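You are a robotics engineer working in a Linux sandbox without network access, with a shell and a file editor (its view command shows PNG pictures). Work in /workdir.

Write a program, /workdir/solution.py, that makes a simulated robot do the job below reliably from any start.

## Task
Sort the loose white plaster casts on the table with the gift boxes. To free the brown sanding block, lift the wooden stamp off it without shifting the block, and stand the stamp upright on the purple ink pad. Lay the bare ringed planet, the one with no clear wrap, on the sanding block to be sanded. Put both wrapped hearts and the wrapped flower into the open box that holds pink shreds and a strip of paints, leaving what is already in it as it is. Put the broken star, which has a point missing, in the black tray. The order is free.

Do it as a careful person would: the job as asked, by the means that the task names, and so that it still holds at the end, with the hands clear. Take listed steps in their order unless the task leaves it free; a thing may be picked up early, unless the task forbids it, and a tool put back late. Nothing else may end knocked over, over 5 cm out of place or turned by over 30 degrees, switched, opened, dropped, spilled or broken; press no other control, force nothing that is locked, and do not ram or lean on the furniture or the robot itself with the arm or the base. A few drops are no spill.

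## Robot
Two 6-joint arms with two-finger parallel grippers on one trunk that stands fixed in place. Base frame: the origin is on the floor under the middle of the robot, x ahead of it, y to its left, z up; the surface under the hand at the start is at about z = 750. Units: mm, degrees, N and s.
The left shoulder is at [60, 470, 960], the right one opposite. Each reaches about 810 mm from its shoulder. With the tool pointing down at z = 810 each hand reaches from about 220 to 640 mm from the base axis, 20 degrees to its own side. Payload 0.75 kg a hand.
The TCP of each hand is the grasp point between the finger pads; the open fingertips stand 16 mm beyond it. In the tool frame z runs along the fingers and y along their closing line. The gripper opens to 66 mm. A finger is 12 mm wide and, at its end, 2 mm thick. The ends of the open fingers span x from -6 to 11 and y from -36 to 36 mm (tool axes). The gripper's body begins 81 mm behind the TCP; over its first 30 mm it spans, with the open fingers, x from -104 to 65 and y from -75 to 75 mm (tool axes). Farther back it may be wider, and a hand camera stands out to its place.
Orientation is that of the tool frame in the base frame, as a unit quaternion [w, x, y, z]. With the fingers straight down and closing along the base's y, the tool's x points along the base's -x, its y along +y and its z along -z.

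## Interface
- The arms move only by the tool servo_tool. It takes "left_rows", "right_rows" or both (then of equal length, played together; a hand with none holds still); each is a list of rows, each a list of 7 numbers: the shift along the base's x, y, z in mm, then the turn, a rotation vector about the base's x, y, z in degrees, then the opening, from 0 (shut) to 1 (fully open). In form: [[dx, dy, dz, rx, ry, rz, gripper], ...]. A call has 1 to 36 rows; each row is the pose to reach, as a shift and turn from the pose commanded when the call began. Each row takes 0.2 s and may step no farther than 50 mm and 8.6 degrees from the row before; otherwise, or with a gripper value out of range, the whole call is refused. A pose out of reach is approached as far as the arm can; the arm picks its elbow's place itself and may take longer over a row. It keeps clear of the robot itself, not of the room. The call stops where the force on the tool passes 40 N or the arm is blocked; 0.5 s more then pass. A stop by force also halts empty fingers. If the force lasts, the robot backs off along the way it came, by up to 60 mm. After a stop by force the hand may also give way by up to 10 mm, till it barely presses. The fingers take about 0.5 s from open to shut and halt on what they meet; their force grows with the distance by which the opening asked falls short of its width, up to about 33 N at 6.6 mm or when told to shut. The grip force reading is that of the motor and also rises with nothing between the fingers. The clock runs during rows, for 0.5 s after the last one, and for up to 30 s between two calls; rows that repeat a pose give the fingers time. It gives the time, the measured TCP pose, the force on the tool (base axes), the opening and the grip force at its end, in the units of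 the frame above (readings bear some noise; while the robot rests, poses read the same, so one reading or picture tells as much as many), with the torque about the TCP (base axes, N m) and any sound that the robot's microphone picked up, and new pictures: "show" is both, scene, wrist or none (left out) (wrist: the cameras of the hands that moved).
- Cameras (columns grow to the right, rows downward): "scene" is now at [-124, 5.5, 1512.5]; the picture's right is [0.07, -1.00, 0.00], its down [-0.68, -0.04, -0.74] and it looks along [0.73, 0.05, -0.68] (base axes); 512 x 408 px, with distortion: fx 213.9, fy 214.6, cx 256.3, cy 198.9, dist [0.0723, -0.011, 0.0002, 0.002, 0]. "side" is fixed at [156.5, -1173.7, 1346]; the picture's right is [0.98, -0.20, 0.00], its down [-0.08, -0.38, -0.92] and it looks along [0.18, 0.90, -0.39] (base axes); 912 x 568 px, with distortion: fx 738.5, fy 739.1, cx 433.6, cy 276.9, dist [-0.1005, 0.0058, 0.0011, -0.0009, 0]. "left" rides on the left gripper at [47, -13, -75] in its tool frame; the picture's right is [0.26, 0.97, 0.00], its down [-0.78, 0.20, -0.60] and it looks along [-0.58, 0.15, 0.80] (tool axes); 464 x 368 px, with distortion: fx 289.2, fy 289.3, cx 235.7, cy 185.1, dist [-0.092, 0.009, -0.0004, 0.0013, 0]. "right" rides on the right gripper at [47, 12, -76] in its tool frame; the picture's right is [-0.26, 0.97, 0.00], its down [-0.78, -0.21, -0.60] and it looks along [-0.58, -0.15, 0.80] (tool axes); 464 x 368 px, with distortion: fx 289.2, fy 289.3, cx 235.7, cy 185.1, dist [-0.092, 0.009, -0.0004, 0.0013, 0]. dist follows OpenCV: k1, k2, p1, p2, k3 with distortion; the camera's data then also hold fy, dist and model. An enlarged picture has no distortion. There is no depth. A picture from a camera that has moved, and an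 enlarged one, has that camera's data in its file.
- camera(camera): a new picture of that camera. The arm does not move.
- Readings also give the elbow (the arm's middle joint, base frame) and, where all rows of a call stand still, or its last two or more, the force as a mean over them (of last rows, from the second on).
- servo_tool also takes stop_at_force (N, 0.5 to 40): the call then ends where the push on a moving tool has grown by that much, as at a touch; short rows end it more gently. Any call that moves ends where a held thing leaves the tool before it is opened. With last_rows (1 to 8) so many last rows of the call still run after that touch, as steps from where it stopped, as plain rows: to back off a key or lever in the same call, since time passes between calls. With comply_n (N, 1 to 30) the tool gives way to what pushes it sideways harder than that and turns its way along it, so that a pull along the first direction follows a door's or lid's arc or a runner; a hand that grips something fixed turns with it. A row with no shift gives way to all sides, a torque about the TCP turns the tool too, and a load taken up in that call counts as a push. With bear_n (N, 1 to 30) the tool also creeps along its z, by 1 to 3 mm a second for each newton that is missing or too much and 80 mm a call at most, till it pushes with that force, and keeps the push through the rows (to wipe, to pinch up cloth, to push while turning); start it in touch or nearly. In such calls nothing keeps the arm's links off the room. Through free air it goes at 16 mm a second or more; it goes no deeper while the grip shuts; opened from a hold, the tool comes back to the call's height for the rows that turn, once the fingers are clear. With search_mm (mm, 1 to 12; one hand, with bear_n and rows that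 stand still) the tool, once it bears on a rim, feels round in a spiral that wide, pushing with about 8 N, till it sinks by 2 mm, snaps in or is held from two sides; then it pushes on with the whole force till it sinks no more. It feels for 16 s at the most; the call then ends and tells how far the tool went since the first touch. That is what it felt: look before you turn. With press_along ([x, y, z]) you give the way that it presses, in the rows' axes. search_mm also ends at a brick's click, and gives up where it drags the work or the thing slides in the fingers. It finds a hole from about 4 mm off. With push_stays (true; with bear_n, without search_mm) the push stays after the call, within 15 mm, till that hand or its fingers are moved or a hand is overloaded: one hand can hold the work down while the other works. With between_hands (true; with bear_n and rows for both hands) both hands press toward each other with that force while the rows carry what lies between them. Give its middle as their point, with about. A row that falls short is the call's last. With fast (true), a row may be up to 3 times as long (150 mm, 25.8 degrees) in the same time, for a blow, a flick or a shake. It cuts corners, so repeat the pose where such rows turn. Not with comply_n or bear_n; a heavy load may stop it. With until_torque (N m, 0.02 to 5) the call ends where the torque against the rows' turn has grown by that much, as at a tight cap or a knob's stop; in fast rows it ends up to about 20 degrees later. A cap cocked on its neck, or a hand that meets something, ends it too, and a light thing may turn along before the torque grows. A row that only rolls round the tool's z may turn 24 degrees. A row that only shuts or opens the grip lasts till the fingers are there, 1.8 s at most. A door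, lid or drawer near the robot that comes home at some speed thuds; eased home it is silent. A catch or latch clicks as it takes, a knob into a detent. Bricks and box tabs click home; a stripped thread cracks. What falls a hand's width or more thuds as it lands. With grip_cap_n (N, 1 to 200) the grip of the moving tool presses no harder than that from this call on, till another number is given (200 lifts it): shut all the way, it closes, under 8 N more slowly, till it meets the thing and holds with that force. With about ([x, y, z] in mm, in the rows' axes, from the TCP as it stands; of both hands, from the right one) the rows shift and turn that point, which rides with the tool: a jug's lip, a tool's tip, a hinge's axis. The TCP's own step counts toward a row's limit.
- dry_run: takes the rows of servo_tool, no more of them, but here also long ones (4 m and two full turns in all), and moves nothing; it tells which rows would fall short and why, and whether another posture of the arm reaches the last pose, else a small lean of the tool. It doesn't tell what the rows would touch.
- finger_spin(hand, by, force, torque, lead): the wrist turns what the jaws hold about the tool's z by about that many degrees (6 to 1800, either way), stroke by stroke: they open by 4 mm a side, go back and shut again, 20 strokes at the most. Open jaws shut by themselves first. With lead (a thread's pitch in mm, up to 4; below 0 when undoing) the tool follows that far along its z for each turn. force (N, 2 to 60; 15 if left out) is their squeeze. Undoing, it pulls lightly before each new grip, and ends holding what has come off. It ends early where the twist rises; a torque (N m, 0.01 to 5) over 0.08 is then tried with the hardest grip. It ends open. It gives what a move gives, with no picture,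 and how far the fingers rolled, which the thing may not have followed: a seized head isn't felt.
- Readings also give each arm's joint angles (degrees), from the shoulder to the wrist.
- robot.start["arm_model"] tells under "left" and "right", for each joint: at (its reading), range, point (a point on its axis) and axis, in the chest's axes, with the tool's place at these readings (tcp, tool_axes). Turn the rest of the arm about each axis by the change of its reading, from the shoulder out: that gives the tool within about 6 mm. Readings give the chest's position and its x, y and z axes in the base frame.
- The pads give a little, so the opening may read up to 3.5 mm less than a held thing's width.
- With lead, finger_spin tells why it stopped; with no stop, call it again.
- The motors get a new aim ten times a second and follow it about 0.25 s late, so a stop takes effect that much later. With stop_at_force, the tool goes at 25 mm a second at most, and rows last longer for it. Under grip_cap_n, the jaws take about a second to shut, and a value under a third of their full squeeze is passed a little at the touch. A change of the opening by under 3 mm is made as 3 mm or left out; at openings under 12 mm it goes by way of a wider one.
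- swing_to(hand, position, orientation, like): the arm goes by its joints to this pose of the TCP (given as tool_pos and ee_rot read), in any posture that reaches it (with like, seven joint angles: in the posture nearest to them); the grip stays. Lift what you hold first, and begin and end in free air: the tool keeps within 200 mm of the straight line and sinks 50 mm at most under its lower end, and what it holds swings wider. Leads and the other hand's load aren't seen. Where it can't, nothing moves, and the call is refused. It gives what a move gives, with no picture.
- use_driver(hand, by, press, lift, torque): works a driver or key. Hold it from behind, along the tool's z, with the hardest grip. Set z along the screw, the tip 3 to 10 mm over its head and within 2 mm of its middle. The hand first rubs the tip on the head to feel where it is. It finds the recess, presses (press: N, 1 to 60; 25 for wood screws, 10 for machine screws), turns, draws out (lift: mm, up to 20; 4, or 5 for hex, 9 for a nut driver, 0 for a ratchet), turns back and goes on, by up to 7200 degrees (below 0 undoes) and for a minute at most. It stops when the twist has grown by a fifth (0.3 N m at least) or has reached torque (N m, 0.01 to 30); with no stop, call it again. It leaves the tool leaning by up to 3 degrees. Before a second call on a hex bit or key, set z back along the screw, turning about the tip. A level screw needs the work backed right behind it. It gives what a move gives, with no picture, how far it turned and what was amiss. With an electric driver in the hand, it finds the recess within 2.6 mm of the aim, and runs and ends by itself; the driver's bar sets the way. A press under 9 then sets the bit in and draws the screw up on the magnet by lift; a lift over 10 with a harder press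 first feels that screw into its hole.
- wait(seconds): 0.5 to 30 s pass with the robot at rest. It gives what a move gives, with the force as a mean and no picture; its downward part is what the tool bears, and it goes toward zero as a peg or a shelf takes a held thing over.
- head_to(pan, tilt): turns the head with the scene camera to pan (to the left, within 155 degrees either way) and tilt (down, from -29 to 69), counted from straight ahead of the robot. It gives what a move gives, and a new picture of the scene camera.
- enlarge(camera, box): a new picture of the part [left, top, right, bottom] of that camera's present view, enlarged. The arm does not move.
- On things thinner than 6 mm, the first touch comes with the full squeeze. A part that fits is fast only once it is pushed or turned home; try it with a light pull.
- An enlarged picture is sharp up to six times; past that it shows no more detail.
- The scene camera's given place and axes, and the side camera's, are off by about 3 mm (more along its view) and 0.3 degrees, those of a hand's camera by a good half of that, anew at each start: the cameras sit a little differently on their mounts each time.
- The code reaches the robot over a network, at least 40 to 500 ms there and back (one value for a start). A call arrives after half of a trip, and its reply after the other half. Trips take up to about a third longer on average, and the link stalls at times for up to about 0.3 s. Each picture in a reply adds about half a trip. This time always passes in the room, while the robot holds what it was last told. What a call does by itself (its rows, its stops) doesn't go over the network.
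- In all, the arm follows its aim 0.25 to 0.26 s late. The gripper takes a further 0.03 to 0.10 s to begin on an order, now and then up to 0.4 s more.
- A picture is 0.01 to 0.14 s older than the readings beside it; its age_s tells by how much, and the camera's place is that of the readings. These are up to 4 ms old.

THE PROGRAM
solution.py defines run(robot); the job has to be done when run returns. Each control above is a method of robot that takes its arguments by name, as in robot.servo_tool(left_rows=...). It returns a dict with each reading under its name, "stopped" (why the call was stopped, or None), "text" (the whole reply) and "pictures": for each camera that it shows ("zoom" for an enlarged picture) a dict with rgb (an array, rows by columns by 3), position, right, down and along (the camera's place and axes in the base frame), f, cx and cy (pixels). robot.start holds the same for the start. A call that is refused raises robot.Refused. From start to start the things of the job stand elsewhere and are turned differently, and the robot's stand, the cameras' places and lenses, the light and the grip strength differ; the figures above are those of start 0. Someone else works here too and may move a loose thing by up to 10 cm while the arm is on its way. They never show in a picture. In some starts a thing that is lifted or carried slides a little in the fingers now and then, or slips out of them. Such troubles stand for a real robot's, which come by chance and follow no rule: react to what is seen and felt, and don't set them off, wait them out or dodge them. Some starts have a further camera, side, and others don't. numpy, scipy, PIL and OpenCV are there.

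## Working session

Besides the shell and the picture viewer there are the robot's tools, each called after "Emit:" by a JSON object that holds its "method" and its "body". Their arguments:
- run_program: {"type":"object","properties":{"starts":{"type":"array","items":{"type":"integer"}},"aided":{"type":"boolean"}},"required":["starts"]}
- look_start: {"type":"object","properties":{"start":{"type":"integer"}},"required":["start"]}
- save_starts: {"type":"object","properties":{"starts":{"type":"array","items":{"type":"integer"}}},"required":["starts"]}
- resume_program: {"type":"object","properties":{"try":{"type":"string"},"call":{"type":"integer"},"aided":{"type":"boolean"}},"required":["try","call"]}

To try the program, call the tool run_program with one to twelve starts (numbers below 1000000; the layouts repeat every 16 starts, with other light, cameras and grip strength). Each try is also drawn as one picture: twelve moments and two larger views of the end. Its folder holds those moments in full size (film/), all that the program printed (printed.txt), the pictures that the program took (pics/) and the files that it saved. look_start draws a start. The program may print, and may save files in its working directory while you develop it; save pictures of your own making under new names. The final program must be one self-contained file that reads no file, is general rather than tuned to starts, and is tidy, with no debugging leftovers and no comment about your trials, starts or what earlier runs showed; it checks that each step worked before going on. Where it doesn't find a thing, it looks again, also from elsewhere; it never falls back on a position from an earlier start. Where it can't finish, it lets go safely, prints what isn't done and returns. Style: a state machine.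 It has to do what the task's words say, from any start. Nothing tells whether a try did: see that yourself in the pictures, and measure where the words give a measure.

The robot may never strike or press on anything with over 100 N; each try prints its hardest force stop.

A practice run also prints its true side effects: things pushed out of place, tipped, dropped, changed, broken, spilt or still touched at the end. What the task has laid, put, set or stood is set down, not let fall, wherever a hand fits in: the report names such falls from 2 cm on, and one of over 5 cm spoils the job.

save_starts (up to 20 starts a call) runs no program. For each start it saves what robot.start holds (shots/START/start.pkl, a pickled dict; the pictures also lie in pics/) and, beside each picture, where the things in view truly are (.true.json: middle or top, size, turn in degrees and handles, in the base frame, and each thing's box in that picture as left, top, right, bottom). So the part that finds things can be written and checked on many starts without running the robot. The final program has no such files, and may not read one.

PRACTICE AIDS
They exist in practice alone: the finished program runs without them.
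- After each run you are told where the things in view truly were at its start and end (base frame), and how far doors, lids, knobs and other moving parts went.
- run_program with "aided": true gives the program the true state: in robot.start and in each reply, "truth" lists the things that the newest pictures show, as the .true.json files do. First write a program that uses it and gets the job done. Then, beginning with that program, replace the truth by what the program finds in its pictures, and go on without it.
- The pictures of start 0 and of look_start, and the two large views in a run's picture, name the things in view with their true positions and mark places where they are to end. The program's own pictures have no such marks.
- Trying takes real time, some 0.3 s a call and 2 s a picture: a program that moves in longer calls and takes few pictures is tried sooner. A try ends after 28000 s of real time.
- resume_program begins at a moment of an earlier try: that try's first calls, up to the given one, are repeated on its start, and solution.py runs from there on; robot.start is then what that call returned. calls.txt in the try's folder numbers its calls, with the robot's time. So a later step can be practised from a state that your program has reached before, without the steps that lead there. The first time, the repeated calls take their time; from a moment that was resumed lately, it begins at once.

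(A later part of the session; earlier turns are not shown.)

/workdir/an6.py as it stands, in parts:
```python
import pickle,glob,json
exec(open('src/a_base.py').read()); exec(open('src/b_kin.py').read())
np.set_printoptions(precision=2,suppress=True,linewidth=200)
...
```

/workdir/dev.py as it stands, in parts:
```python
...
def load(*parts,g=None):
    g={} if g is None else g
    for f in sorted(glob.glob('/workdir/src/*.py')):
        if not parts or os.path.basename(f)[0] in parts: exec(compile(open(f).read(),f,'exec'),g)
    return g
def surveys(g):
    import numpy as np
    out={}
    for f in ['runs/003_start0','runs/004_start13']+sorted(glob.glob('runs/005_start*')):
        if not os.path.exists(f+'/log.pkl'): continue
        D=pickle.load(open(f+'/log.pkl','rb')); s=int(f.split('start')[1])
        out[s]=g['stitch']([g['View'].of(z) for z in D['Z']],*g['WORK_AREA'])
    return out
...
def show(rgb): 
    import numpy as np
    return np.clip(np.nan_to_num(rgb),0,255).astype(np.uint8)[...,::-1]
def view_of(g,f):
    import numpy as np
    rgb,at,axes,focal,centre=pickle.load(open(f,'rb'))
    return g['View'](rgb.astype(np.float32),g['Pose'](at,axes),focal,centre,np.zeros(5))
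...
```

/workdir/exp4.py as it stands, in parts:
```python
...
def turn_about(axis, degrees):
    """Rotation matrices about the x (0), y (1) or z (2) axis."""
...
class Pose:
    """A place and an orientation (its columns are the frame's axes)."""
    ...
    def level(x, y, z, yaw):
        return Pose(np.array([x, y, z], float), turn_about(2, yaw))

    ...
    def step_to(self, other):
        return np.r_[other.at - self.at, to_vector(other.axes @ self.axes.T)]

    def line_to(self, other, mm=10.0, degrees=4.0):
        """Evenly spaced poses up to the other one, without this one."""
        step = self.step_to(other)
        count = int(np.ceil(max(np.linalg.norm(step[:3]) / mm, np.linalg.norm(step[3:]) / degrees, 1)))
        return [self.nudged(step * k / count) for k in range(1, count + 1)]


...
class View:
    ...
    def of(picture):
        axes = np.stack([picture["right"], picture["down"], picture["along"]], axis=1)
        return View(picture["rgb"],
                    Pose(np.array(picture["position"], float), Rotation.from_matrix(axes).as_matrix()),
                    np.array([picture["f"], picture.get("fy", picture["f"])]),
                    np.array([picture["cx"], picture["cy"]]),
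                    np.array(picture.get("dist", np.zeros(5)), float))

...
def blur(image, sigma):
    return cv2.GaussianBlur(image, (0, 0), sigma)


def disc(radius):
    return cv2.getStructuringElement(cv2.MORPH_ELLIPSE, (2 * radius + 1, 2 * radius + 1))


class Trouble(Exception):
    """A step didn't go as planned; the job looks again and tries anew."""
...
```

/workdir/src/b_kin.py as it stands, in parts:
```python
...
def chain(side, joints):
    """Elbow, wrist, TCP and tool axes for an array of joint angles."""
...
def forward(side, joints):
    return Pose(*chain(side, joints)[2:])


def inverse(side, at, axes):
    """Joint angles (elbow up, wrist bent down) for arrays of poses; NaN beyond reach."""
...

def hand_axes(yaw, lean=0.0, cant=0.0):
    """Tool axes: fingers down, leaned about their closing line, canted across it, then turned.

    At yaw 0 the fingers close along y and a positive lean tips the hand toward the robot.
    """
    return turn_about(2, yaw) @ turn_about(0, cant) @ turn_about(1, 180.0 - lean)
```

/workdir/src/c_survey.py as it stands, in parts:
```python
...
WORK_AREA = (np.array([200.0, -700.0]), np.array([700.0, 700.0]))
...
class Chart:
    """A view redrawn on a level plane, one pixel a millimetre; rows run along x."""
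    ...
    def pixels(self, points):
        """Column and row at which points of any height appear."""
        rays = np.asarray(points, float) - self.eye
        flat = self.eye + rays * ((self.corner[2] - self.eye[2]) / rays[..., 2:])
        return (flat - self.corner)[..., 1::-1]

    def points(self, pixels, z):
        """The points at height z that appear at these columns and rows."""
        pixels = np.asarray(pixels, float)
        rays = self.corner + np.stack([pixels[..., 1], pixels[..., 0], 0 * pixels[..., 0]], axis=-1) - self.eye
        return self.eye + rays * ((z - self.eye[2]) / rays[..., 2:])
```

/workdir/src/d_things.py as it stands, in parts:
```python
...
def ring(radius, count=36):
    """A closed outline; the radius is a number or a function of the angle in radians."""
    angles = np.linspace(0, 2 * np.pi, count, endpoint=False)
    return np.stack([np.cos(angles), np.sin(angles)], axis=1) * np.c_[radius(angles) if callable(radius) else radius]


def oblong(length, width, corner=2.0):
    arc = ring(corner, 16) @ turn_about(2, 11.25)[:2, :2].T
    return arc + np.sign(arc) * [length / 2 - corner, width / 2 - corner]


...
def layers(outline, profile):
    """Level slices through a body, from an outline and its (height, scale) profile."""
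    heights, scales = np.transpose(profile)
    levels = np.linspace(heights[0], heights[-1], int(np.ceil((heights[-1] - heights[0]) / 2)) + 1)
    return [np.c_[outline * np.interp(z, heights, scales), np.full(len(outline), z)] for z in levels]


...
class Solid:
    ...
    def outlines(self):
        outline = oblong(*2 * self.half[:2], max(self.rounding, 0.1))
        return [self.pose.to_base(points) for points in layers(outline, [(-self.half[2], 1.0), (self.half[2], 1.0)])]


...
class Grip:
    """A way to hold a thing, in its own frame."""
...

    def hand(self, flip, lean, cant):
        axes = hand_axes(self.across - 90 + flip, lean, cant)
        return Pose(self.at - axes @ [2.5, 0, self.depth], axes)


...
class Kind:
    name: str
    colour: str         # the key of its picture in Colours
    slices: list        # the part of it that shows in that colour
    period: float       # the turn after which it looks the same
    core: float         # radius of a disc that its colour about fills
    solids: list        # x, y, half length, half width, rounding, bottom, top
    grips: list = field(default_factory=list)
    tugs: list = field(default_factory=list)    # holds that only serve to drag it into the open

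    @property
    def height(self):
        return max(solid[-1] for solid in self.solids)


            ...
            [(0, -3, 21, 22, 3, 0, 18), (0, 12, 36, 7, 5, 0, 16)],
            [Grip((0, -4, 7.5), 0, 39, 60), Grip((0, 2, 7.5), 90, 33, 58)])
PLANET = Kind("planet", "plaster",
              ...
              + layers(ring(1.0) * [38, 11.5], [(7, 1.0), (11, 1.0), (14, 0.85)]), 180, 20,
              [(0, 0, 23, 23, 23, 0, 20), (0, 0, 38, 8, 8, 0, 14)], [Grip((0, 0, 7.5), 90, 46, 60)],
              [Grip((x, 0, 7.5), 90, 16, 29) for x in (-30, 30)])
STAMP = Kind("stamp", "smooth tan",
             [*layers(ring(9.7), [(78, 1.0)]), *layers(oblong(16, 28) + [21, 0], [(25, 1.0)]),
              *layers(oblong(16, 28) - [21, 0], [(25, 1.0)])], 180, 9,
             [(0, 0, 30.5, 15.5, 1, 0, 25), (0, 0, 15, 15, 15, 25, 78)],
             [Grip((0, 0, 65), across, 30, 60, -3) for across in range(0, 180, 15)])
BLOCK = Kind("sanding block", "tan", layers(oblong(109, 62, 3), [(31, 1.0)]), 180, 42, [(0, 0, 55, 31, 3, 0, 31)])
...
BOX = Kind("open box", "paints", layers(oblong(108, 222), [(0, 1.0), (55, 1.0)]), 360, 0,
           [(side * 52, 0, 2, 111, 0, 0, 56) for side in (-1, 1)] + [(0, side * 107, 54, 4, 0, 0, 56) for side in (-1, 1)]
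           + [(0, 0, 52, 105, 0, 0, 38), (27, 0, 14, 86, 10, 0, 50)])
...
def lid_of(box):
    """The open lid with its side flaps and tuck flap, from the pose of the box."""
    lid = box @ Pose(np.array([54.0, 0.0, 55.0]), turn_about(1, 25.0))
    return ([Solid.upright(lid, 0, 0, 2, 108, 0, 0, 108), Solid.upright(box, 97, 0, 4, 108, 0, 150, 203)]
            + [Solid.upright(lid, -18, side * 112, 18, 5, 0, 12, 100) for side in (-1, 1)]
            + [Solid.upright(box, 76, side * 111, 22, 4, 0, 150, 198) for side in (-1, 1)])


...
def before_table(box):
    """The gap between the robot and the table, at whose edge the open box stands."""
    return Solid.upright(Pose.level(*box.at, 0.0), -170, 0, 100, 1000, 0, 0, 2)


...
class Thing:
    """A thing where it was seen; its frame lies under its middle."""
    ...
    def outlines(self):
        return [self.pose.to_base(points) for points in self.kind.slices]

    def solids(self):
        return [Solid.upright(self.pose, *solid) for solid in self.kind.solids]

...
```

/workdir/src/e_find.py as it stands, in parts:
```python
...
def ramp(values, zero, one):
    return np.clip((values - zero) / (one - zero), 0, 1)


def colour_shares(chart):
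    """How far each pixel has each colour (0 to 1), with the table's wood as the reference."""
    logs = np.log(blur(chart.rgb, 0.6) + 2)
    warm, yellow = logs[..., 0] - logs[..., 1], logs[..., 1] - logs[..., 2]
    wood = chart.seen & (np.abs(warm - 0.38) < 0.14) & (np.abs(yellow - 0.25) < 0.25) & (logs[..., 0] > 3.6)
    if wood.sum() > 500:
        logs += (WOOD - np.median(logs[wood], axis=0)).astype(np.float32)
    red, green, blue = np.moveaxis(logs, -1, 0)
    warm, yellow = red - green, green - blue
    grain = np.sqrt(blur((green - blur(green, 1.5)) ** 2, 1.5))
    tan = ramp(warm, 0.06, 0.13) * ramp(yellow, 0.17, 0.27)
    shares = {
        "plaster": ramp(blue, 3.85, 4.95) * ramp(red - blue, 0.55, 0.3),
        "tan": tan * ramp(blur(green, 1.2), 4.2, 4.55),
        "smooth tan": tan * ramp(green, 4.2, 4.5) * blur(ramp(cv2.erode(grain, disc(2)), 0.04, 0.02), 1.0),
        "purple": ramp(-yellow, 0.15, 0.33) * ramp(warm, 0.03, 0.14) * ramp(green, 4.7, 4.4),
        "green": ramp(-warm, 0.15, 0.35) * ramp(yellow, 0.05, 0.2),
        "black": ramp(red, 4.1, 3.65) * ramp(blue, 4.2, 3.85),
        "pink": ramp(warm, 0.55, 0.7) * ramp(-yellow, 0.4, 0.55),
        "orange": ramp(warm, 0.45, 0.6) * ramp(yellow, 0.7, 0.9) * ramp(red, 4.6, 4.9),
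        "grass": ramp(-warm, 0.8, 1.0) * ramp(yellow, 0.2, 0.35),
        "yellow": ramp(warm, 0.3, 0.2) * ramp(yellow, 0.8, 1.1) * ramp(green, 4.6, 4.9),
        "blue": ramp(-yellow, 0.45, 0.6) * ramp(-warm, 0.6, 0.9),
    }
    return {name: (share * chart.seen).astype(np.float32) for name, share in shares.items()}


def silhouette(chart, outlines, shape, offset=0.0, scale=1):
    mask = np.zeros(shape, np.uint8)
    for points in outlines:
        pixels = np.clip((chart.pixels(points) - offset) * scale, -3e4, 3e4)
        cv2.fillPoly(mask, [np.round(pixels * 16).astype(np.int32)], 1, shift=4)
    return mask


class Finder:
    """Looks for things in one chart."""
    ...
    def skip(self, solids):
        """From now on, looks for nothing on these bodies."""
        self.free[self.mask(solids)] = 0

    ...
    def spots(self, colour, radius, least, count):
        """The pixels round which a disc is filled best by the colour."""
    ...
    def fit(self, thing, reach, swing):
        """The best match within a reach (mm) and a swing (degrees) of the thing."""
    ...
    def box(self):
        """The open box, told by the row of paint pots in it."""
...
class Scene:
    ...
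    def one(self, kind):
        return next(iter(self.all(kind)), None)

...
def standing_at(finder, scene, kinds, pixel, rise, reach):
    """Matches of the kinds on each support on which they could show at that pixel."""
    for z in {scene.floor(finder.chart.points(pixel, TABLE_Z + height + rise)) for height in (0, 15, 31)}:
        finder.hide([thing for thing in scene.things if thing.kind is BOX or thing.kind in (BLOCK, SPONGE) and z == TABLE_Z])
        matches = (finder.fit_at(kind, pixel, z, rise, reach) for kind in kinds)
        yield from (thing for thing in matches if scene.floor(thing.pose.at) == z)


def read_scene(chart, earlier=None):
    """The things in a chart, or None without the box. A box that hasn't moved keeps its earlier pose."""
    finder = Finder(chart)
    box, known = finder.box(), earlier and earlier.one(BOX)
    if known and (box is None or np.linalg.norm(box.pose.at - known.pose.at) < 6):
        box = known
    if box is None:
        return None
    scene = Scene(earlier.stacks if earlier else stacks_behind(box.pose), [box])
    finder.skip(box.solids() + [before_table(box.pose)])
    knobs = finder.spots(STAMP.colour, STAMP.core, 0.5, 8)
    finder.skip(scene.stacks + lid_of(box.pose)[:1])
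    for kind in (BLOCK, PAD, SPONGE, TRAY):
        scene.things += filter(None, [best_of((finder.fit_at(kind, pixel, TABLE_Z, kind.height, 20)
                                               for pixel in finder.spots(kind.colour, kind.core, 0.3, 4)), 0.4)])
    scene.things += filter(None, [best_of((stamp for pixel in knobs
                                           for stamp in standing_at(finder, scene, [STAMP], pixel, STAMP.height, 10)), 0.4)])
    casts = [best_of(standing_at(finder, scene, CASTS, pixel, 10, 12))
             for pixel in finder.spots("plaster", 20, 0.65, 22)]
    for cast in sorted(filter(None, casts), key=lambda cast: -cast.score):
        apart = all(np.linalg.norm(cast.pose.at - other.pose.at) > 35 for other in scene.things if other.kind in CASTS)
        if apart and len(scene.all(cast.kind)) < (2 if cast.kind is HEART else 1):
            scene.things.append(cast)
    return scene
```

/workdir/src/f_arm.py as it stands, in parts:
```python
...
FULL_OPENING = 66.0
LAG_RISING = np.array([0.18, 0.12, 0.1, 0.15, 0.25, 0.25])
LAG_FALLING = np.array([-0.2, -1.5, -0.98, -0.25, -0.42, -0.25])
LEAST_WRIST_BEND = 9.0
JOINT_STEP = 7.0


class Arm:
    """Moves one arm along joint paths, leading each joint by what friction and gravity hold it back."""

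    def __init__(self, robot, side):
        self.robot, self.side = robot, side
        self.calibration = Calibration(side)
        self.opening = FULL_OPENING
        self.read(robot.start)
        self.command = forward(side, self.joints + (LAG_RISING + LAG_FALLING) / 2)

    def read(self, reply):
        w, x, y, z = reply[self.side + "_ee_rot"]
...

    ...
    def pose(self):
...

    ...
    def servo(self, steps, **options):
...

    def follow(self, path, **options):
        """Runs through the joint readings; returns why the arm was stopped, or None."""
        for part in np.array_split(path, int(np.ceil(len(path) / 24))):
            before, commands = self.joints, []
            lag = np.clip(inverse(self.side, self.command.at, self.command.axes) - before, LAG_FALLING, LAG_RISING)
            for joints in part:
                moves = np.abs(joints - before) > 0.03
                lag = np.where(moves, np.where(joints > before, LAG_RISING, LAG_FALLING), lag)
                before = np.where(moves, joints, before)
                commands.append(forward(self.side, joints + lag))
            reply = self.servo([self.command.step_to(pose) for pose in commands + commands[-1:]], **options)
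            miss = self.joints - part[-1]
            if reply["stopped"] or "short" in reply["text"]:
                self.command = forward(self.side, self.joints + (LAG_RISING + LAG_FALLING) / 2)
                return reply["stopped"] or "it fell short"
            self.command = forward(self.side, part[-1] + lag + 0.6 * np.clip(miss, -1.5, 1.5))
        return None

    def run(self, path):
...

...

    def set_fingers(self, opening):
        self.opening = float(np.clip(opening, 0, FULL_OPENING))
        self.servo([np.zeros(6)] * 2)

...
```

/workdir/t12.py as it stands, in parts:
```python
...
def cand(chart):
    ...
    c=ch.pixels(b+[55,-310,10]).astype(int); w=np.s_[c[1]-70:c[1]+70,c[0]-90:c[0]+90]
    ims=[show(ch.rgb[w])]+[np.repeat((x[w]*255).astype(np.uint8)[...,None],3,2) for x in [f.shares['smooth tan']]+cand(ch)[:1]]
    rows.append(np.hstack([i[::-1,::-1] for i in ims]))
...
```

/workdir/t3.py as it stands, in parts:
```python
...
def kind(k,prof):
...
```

View /workdir/v/a.png

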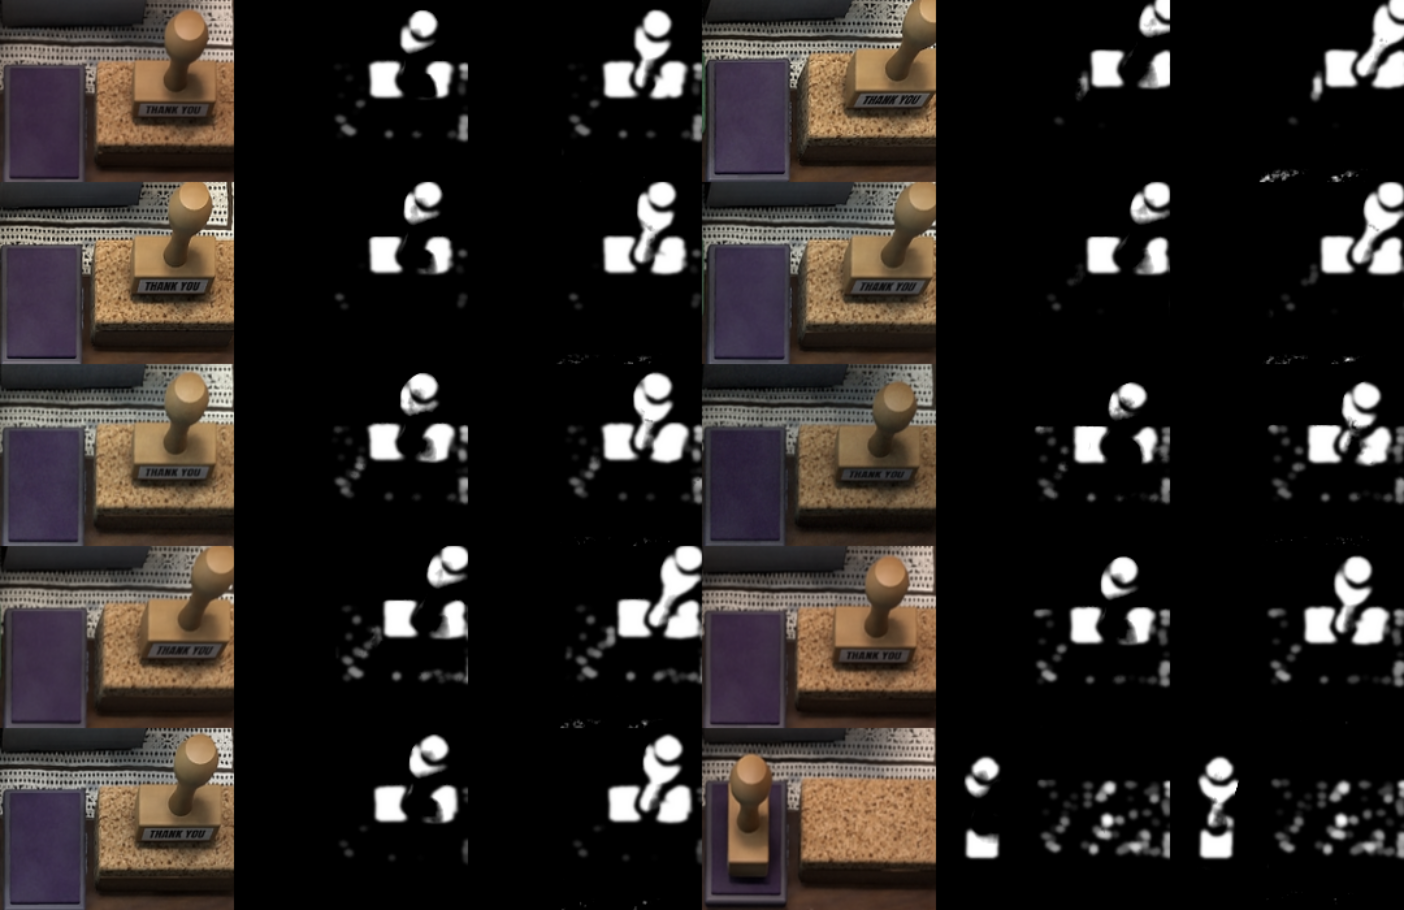

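```bash
cd /workdir; python3 - <<'EOF'
def sub(f,*pairs):
    s=open(f).read()
    for a,b in zip(pairs[::2],pairs[1::2]):
        assert s.count(a)==1,(f,a,s.count(a))
        s=s.replace(a,b)
    open(f,'w').write(s)
open('sub.py','w').write('''def sub(f,*pairs):
    f='/workdir/src/'+f
    s=open(f).read()
    for a,b in zip(pairs[::2],pairs[1::2]):
        assert s.count(a)==1,(f,a,s.count(a))
        s=s.replace(a,b)
    open(f,'w').write(s)
''')
sub('src/b_kin.py','''def hand_axes(yaw, lean=0.0, cant=0.0):
    """Tool axes: fingers down, leaned about their closing line, canted across it, then turned.
''','''def hand_axes(yaw, lean=0.0):
    """Tool axes: fingers down, leaned about their closing line, then turned.
''','turn_about(2, yaw) @ turn_about(0, cant) @ turn_about(1, 180.0 - lean)','turn_about(2, yaw) @ turn_about(1, 180.0 - lean)')
sub('src/d_things.py','''    def hand(self, flip, lean, cant):
        axes = hand_axes(self.across - 90 + flip, lean, cant)''','''    def hand(self, flip, lean):
        axes = hand_axes(self.across - 90 + flip, lean)''',
'''    tugs: list = field(default_factory=list)    # holds that only serve to drag it into the open''',
'''    forks: list = field(default_factory=list)   # places of the parted fingers from which they can push it along''',
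'[Grip((0, -4, 7.5), 0, 39, 60), Grip((0, 2, 7.5), 90, 33, 58)])','[Grip((0, -4, 7.5), 90, 43, 62)])',
'''[Grip((0, 0, 7.5), 90, 46, 60)],
              [Grip((x, 0, 7.5), 90, 16, 29) for x in (-30, 30)])''','''
              [Grip((0, 0, 7.5), across, 46, 62) for across in (90, 76, 104)],
              [Grip((0, y, 9), 0, 54, 66) for y in (-16.5, 16.5)])''',
'(0, 0, 38, 8, 8, 0, 14)], \n','(0, 0, 38, 8, 8, 0, 14)],\n',
'''             [*layers(ring(9.7), [(78, 1.0)]), *layers(oblong(16, 28) + [21, 0], [(25, 1.0)]),
              *layers(oblong(16, 28) - [21, 0], [(25, 1.0)])], 180, 9,''',
'''             layers(oblong(58, 28), [(25, 1.0)])
             + layers(ring(1.0), [(26, 7), (42, 5), (52, 9.5), (62, 12.5), (70, 12), (78, 9.5)]), 180, 10,''',
'Grip((0, 0, 65), across, 30, 60, -3)','Grip((0, 0, 65), across, 27, 60, -3)')
sub('src/e_find.py','''    tan = ramp(warm, 0.06, 0.13) * ramp(yellow, 0.17, 0.27)
''','''    smooth = blur(ramp(cv2.erode(grain, disc(2)), 0.04, 0.02), 1.0)
''','''"tan": tan * ramp(blur(green, 1.2), 4.2, 4.55),''','''"tan": ramp(warm, 0.06, 0.13) * ramp(yellow, 0.17, 0.27) * ramp(blur(green, 1.2), 4.2, 4.55),''',
'''tan * ramp(green, 4.2, 4.5) * blur(ramp(cv2.erode(grain, disc(2)), 0.04, 0.02), 1.0),''','''ramp(warm, 0.06, 0.15) * ramp(yellow - warm, -0.04, 0.04) * ramp(green, 3.5, 3.9) * smooth,''',
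'''    knobs = finder.spots(STAMP.colour, STAMP.core, 0.5, 8)
    finder.skip(scene.stacks + lid_of(box.pose)[:1])
''','''    finder.skip(lid_of(box.pose))
    knobs = finder.spots(STAMP.colour, STAMP.core, 0.7, 10)
    finder.skip(scene.stacks)
''','standing_at(finder, scene, [STAMP], pixel, STAMP.height, 10)','standing_at(finder, scene, [STAMP], pixel, 68, 12)')
s=open('src/f_arm.py').read()
a=s.index('LAG_RISING = '); b=s.index('class Arm')
s=s[:a]+'''LEAST_WRIST_BEND = 9.0
JOINT_STEP = 7.0


def sag_and_play(side, joints):
    """How far gravity turns each joint from its command, and how far friction lets it trail."""
    elbow, wrist, tcp, _ = chain(side, np.asarray(joints)[..., None, :] + np.r_[np.eye(6), np.zeros((1, 6))])
    heights = (0.92 * elbow + 0.84 * wrist + tcp)[..., 2] / 1000
    sag = np.degrees(heights[..., :6] - heights[..., 6:]) * [0, 1.32, 0.86, 2.58, 0.36, 0]
    return sag, [0.15, 0.4, 0.25, 0.19, 0.26, 0.21] + np.abs(sag) * [0, 0.51, 0.3, 0, 0, 0]


'''+s[b:]
s=s.replace('''        self.read(robot.start)
        self.command = forward(side, self.joints + (LAG_RISING + LAG_FALLING) / 2)
''','''        self.read(robot.start)
        self.command = forward(side, self.joints + sag_and_play(side, self.joints)[0])
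        self.free_moves = 0
''')
a=s.index('    def follow('); b=s.index('    def set_fingers')
s=s[:a]+'''    def run(self, path, free=True):
        """Goes through the joint readings. A miss in free air corrects the idea of the commanded pose."""
        for part in np.array_split(path, int(np.ceil(len(path) / 34))):
            sags, plays = sag_and_play(self.side, [self.joints, *part])
            trail = np.clip((inverse(self.side, self.command.at, self.command.axes) - self.joints - sags[0]) / plays[0], -1, 1)
            before, aims = self.joints, []
            for joints, sag, play in zip(part, sags[1:], plays[1:]):
                moves = np.abs(joints - before) > 0.04
                trail, before = np.where(moves, np.sign(joints - before), trail), np.where(moves, joints, before)
                aims.append(joints + sag + trail * play)
            reply = self.servo([self.command.step_to(forward(self.side, aim)) for aim in aims + aims[-1:]])
            if reply["stopped"] or "short" in reply["text"]:
                self.command, self.free_moves = forward(self.side, self.joints), 0
                raise Trouble(f"the {self.side} arm was stopped: {reply['stopped'] or 'it fell short'}")
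            gain = free * max(1 / (1 + self.free_moves), 0.3)
            self.command = forward(self.side, aims[-1] + gain * np.clip(self.joints - part[-1], -1.5, 1.5))
            self.free_moves += free

    def line(self, *poses, mm=8.0):
        """The joint path along straight lines through the poses, with a pause at each corner."""
        corners = [self.pose, *poses]
        stops = [pose for a, b in zip(corners, corners[1:]) for pose in [a, *a.line_to(b, mm)]]
        path = [self.joints]
        for joints in self.calibration.joints(stops[1:]):
            step = np.abs(joints - path[-1]).max()
            if not step < 60:
                raise Trouble(f"the {self.side} arm can't follow a straight line there")
            path += list(np.linspace(path[-1], joints, int(step / JOINT_STEP) + 2)[1:])
        return np.array(path[1:])

'''+s[b:]
open('src/f_arm.py','w').write(s)
EOF
cat > t2.py <<'EOF'
from dev import *
load('a','b','c','d','e','f','g',g=globals())
V=list(surveys(globals()).items())+[(0,view_of(globals(),f)) for f in sys.argv[1:]]
for s,v in V:
    t0=time.time(); sc=read_scene(Chart.of(v,*WORK_AREA,760))
    print(s,'%.1fs'%(time.time()-t0),"; ".join("%s %.0f %.0f %.0f y%.0f s%.2f" % (t.kind.name.split()[-1], *t.pose.at, t.pose.yaw, t.score) for t in sc.things if t.kind in (STAMP,BLOCK)),len(sc.things))
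EOF
python3 t2.py runs/007_start0/survey00.pkl runs/007_start0/survey18.pkl runs/008_start1/survey00.pkl
```

```text
0 3.2s block 361 -119 750 y90 s0.91; stamp 360 -119 781 y90 s0.66 10
13 3.3s block 412 -162 750 y-90 s0.80; stamp 411 -163 781 y90 s0.64 11
16 4.2s block 360 -127 750 y90 s0.90; stamp 359 -127 781 y90 s0.66 11
17 3.2s block 418 -271 750 y90 s0.78; stamp 418 -271 781 y89 s0.69 11
18 3.7s block 359 -172 750 y-90 s0.89; stamp 358 -173 781 y-90 s0.63 11
19 3.2s block 413 -322 750 y-90 s0.77; stamp 413 -323 781 y90 s0.67 11
20 3.0s block 410 -269 750 y90 s0.77; stamp 408 -268 781 y89 s0.65 11
22 3.8s block 310 -165 750 y-90 s0.76; stamp 310 -165 781 y88 s0.64 10
23 2.9s block 403 -271 750 y-90 s0.83; stamp 402 -270 781 y89 s0.60 11
0 4.3s block 360 -119 750 y90 s0.90 10
0 3.0s block 360 -120 750 y90 s0.96 6
0 2.9s block 410 -266 750 y-90 s0.80; stamp 409 -266 781 y90 s0.61 11
```

```bash
cd /workdir; cat > t7.py <<'EOF'
from dev import *
load('a','b','c','d','e','f','g',g=globals())
np.set_printoptions(precision=1,suppress=True,linewidth=200)
v=view_of(globals(),sys.argv[1]); ch=Chart.of(v,*WORK_AREA,760)
sc=read_scene(ch); f=Finder(ch); b=sc.one(BOX); f.skip(b.solids()+lid_of(b.pose)+[before_table(b.pose)])
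for p in f.spots('smooth tan',10,.5,20):
    print(ch.points(p,760),[(t.kind.name,round(t.score,2)) for t in standing_at(f,sc,[STAMP],p,68,12)])
cv2.imwrite('v/a.png',np.repeat((f.shares['smooth tan']*f.free*255).astype(np.uint8)[::-1,::-1,None],3,2))
S=surveys(globals())
for s in (0,22): print([t.kind.name for t in read_scene(Chart.of(S[s],*WORK_AREA,760)).things])
EOF
python3 t7.py runs/007_start0/survey18.pkl;python3 t7.py runs/007_start0/survey00.pkl | head -20
```

```text
[333. 699. 760.] [('stamp', 0.27)]
[334. 677. 760.] [('stamp', 0.19)]
[ 599. -502.  760.] [('stamp', 0.28)]
[ 612. -649.  760.] [('stamp', 0.15)]
[ 613. -683.  760.] [('stamp', 0.09)]
[ 551. -497.  760.] [('stamp', 0.24)]
[354. -27. 760.] []
[ 365. -295.  760.] [('stamp', 0.2)]
[ 586. -520.  760.] [('stamp', 0.34)]
[ 376. -321.  760.] [('stamp', 0.24)]
[ 541. -465.  760.] [('stamp', 0.19)]
[413. -29. 760.] [('stamp', 0.4)]
[314. 687. 760.] [('stamp', 0.14)]
[353. 689. 760.] [('stamp', 0.19)]
[ 609. -522.  760.] [('stamp', 0.35)]
[ 359. -237.  760.] [('stamp', 0.19)]
[ 350. -655.  760.] [('stamp', 0.19)]
[374. 699. 760.] [('stamp', 0.18)]
[316. 664. 760.] [('stamp', 0.13)]
[ 546. -568.  760.] [('stamp', 0.12)]
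['open box', 'sanding block', 'ink pad', 'sponge', 'stamp', 'broken star', 'heart', 'flower', 'heart', 'planet']
['open box', 'sanding block', 'ink pad', 'sponge', 'black tray', 'stamp', 'broken star', 'flower', 'planet', 'heart']
[333. 699. 760.] [('stamp', 0.25)]
[335. 677. 760.] [('stamp', 0.22)]
[ 699. -515.  760.] [('stamp', 0.23)]
[ 599. -501.  760.] [('stamp', 0.28)]
[ 632. -673.  760.] [('stamp', 0.14)]
[ 391. -147.  760.] []
[ 396. -107.  760.] [('stamp', 0.28)]
[ 551. -496.  760.] [('stamp', 0.2)]
[ 635. -696.  760.] [('stamp', 0.15)]
[ 614. -686.  760.] [('stamp', 0.15)]
[ 365. -295.  760.] [('stamp', 0.18)]
[ 436. -137.  760.] [('stamp', 0.64)]
[ 616. -648.  760.] [('stamp', 0.13)]
[ 588. -521.  760.] [('stamp', 0.32)]
[ 639. -652.  760.] [('stamp', 0.13)]
[ 376. -321.  760.] [('stamp', 0.24)]
[ 542. -473.  760.] [('stamp', 0.17)]
[ 699. -434.  760.] [('stamp', 0.21)]
[ 415. -130.  760.] [('stamp', 0.63)]
[ 346. -658.  760.] [('stamp', 0.19)]
```

View /workdir/v/a.png

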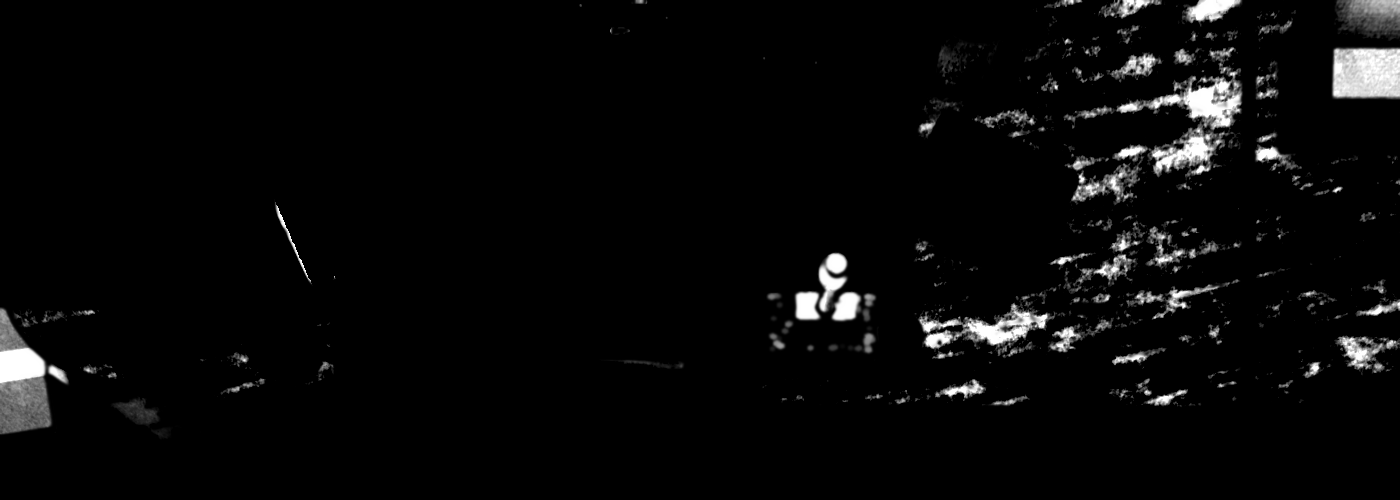

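```bash
cd /workdir; python3 - <<'EOF'
from sub import sub
sub('e_find.py','''    finder.skip(lid_of(box.pose))
    knobs = finder.spots(STAMP.colour, STAMP.core, 0.7, 10)
    finder.skip(scene.stacks)
''','''    knobs = finder.spots("bright tan", STAMP.core, 0.5, 8)
    finder.skip(scene.stacks + lid_of(box.pose)[:1])
''','''        "purple":''','''        "bright tan": ramp(warm, 0.06, 0.15) * ramp(yellow, 0.17, 0.27) * ramp(green, 4.2, 4.5) * smooth,
        "purple":''')
EOF
python3 t2.py runs/007_start0/survey00.pkl runs/007_start0/survey18.pkl runs/008_start1/survey00.pkl
cat > t7.py <<'EOF'
from dev import *
load('a','b','c','d','e','f','g',g=globals())
v=view_of(globals(),sys.argv[1]); ch=Chart.of(v,*WORK_AREA,760); f=Finder(ch)
t=f.fit(Thing(STAMP,Pose.level(355,-27,764.5,0)),10,10); print(t.pose.at,t.score)
c=ch.pixels(t.pose.at).astype(int); w=np.s_[c[1]-50:c[1]+90,c[0]-60:c[0]+60]; o=[]
for im in (show(ch.rgb),np.repeat((f.shares['smooth tan']*255).astype(np.uint8)[...,None],3,2)):
    im=cv2.resize(im[w],None,fx=5,fy=5,interpolation=cv2.INTER_CUBIC); m=silhouette(ch,t.outlines(),im.shape[:2],c-[60,50]-.4,5)
    cv2.drawContours(im,cv2.findContours(m,0,1)[0],-1,(0,255,0),1); o.append(im[::-1,::-1])
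cv2.imwrite('v/a.png',np.hstack(o))
EOF
python3 t7.py runs/007_start0/survey18.pkl
```

```text
0 2.8s block 361 -119 750 y90 s0.91; stamp 360 -119 781 y90 s0.66 10
13 2.8s block 412 -162 750 y-90 s0.80; stamp 411 -163 781 y90 s0.63 11
16 3.9s block 360 -127 750 y90 s0.90; stamp 359 -127 781 y90 s0.66 11
17 3.0s block 418 -271 750 y90 s0.78; stamp 418 -271 781 y89 s0.69 11
18 3.4s block 359 -172 750 y-90 s0.89; stamp 358 -173 781 y90 s0.63 11
19 3.1s block 413 -322 750 y-90 s0.77; stamp 413 -322 781 y-90 s0.66 11
20 2.8s block 410 -269 750 y90 s0.77; stamp 408 -268 781 y89 s0.65 11
22 3.4s block 310 -165 750 y-90 s0.76; stamp 310 -165 781 y88 s0.64 10
23 2.5s block 403 -271 750 y-90 s0.83; stamp 402 -271 781 y90 s0.60 11
0 3.8s block 360 -119 750 y90 s0.90; stamp 360 -119 781 y90 s0.64 11
0 2.7s block 360 -120 750 y90 s0.96 6
0 2.6s block 410 -266 750 y-90 s0.80; stamp 408 -266 781 y90 s0.60 11
[355.         -24.69204623 764.5       ] 0.39253196120262146
```

View /workdir/v/a.png

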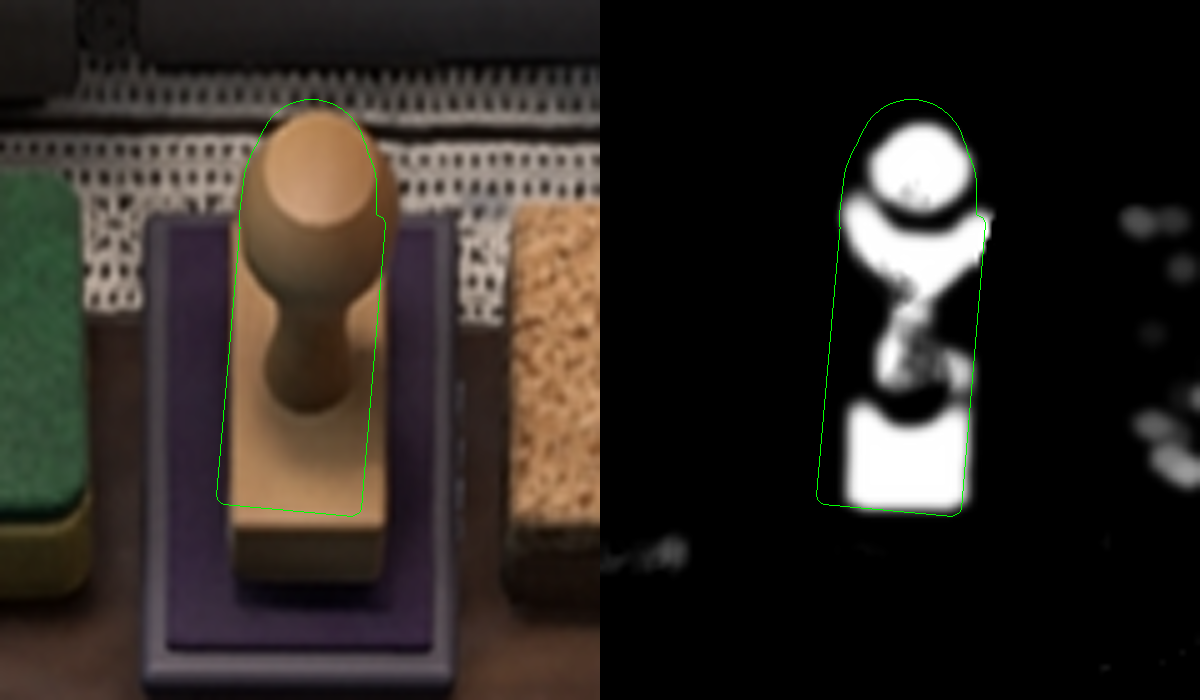

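```bash
cd /workdir; python3 - <<'EOF'
s=open('t12.py').read()
a=s.index("    grain ="); b=s.index("rows=[]")
s=s[:a]+'''    grain=blur(np.minimum(np.abs(green-cv2.medianBlur(green,5)),.05),1.6)
    sm=ramp(grain,.022,.013)
    return [sm*ramp(warm,.06,.13)*ramp(yellow-warm,-.04,.04)*ramp(green,3.5,3.9), np.clip(grain/.04,0,1)]
'''+s[b:].replace("[f.shares['smooth tan']]+cand(ch)[:1]","cand(ch)")
open('t12.py','w').write(s)
EOF
python3 t12.py
```

```text
(no output)
```

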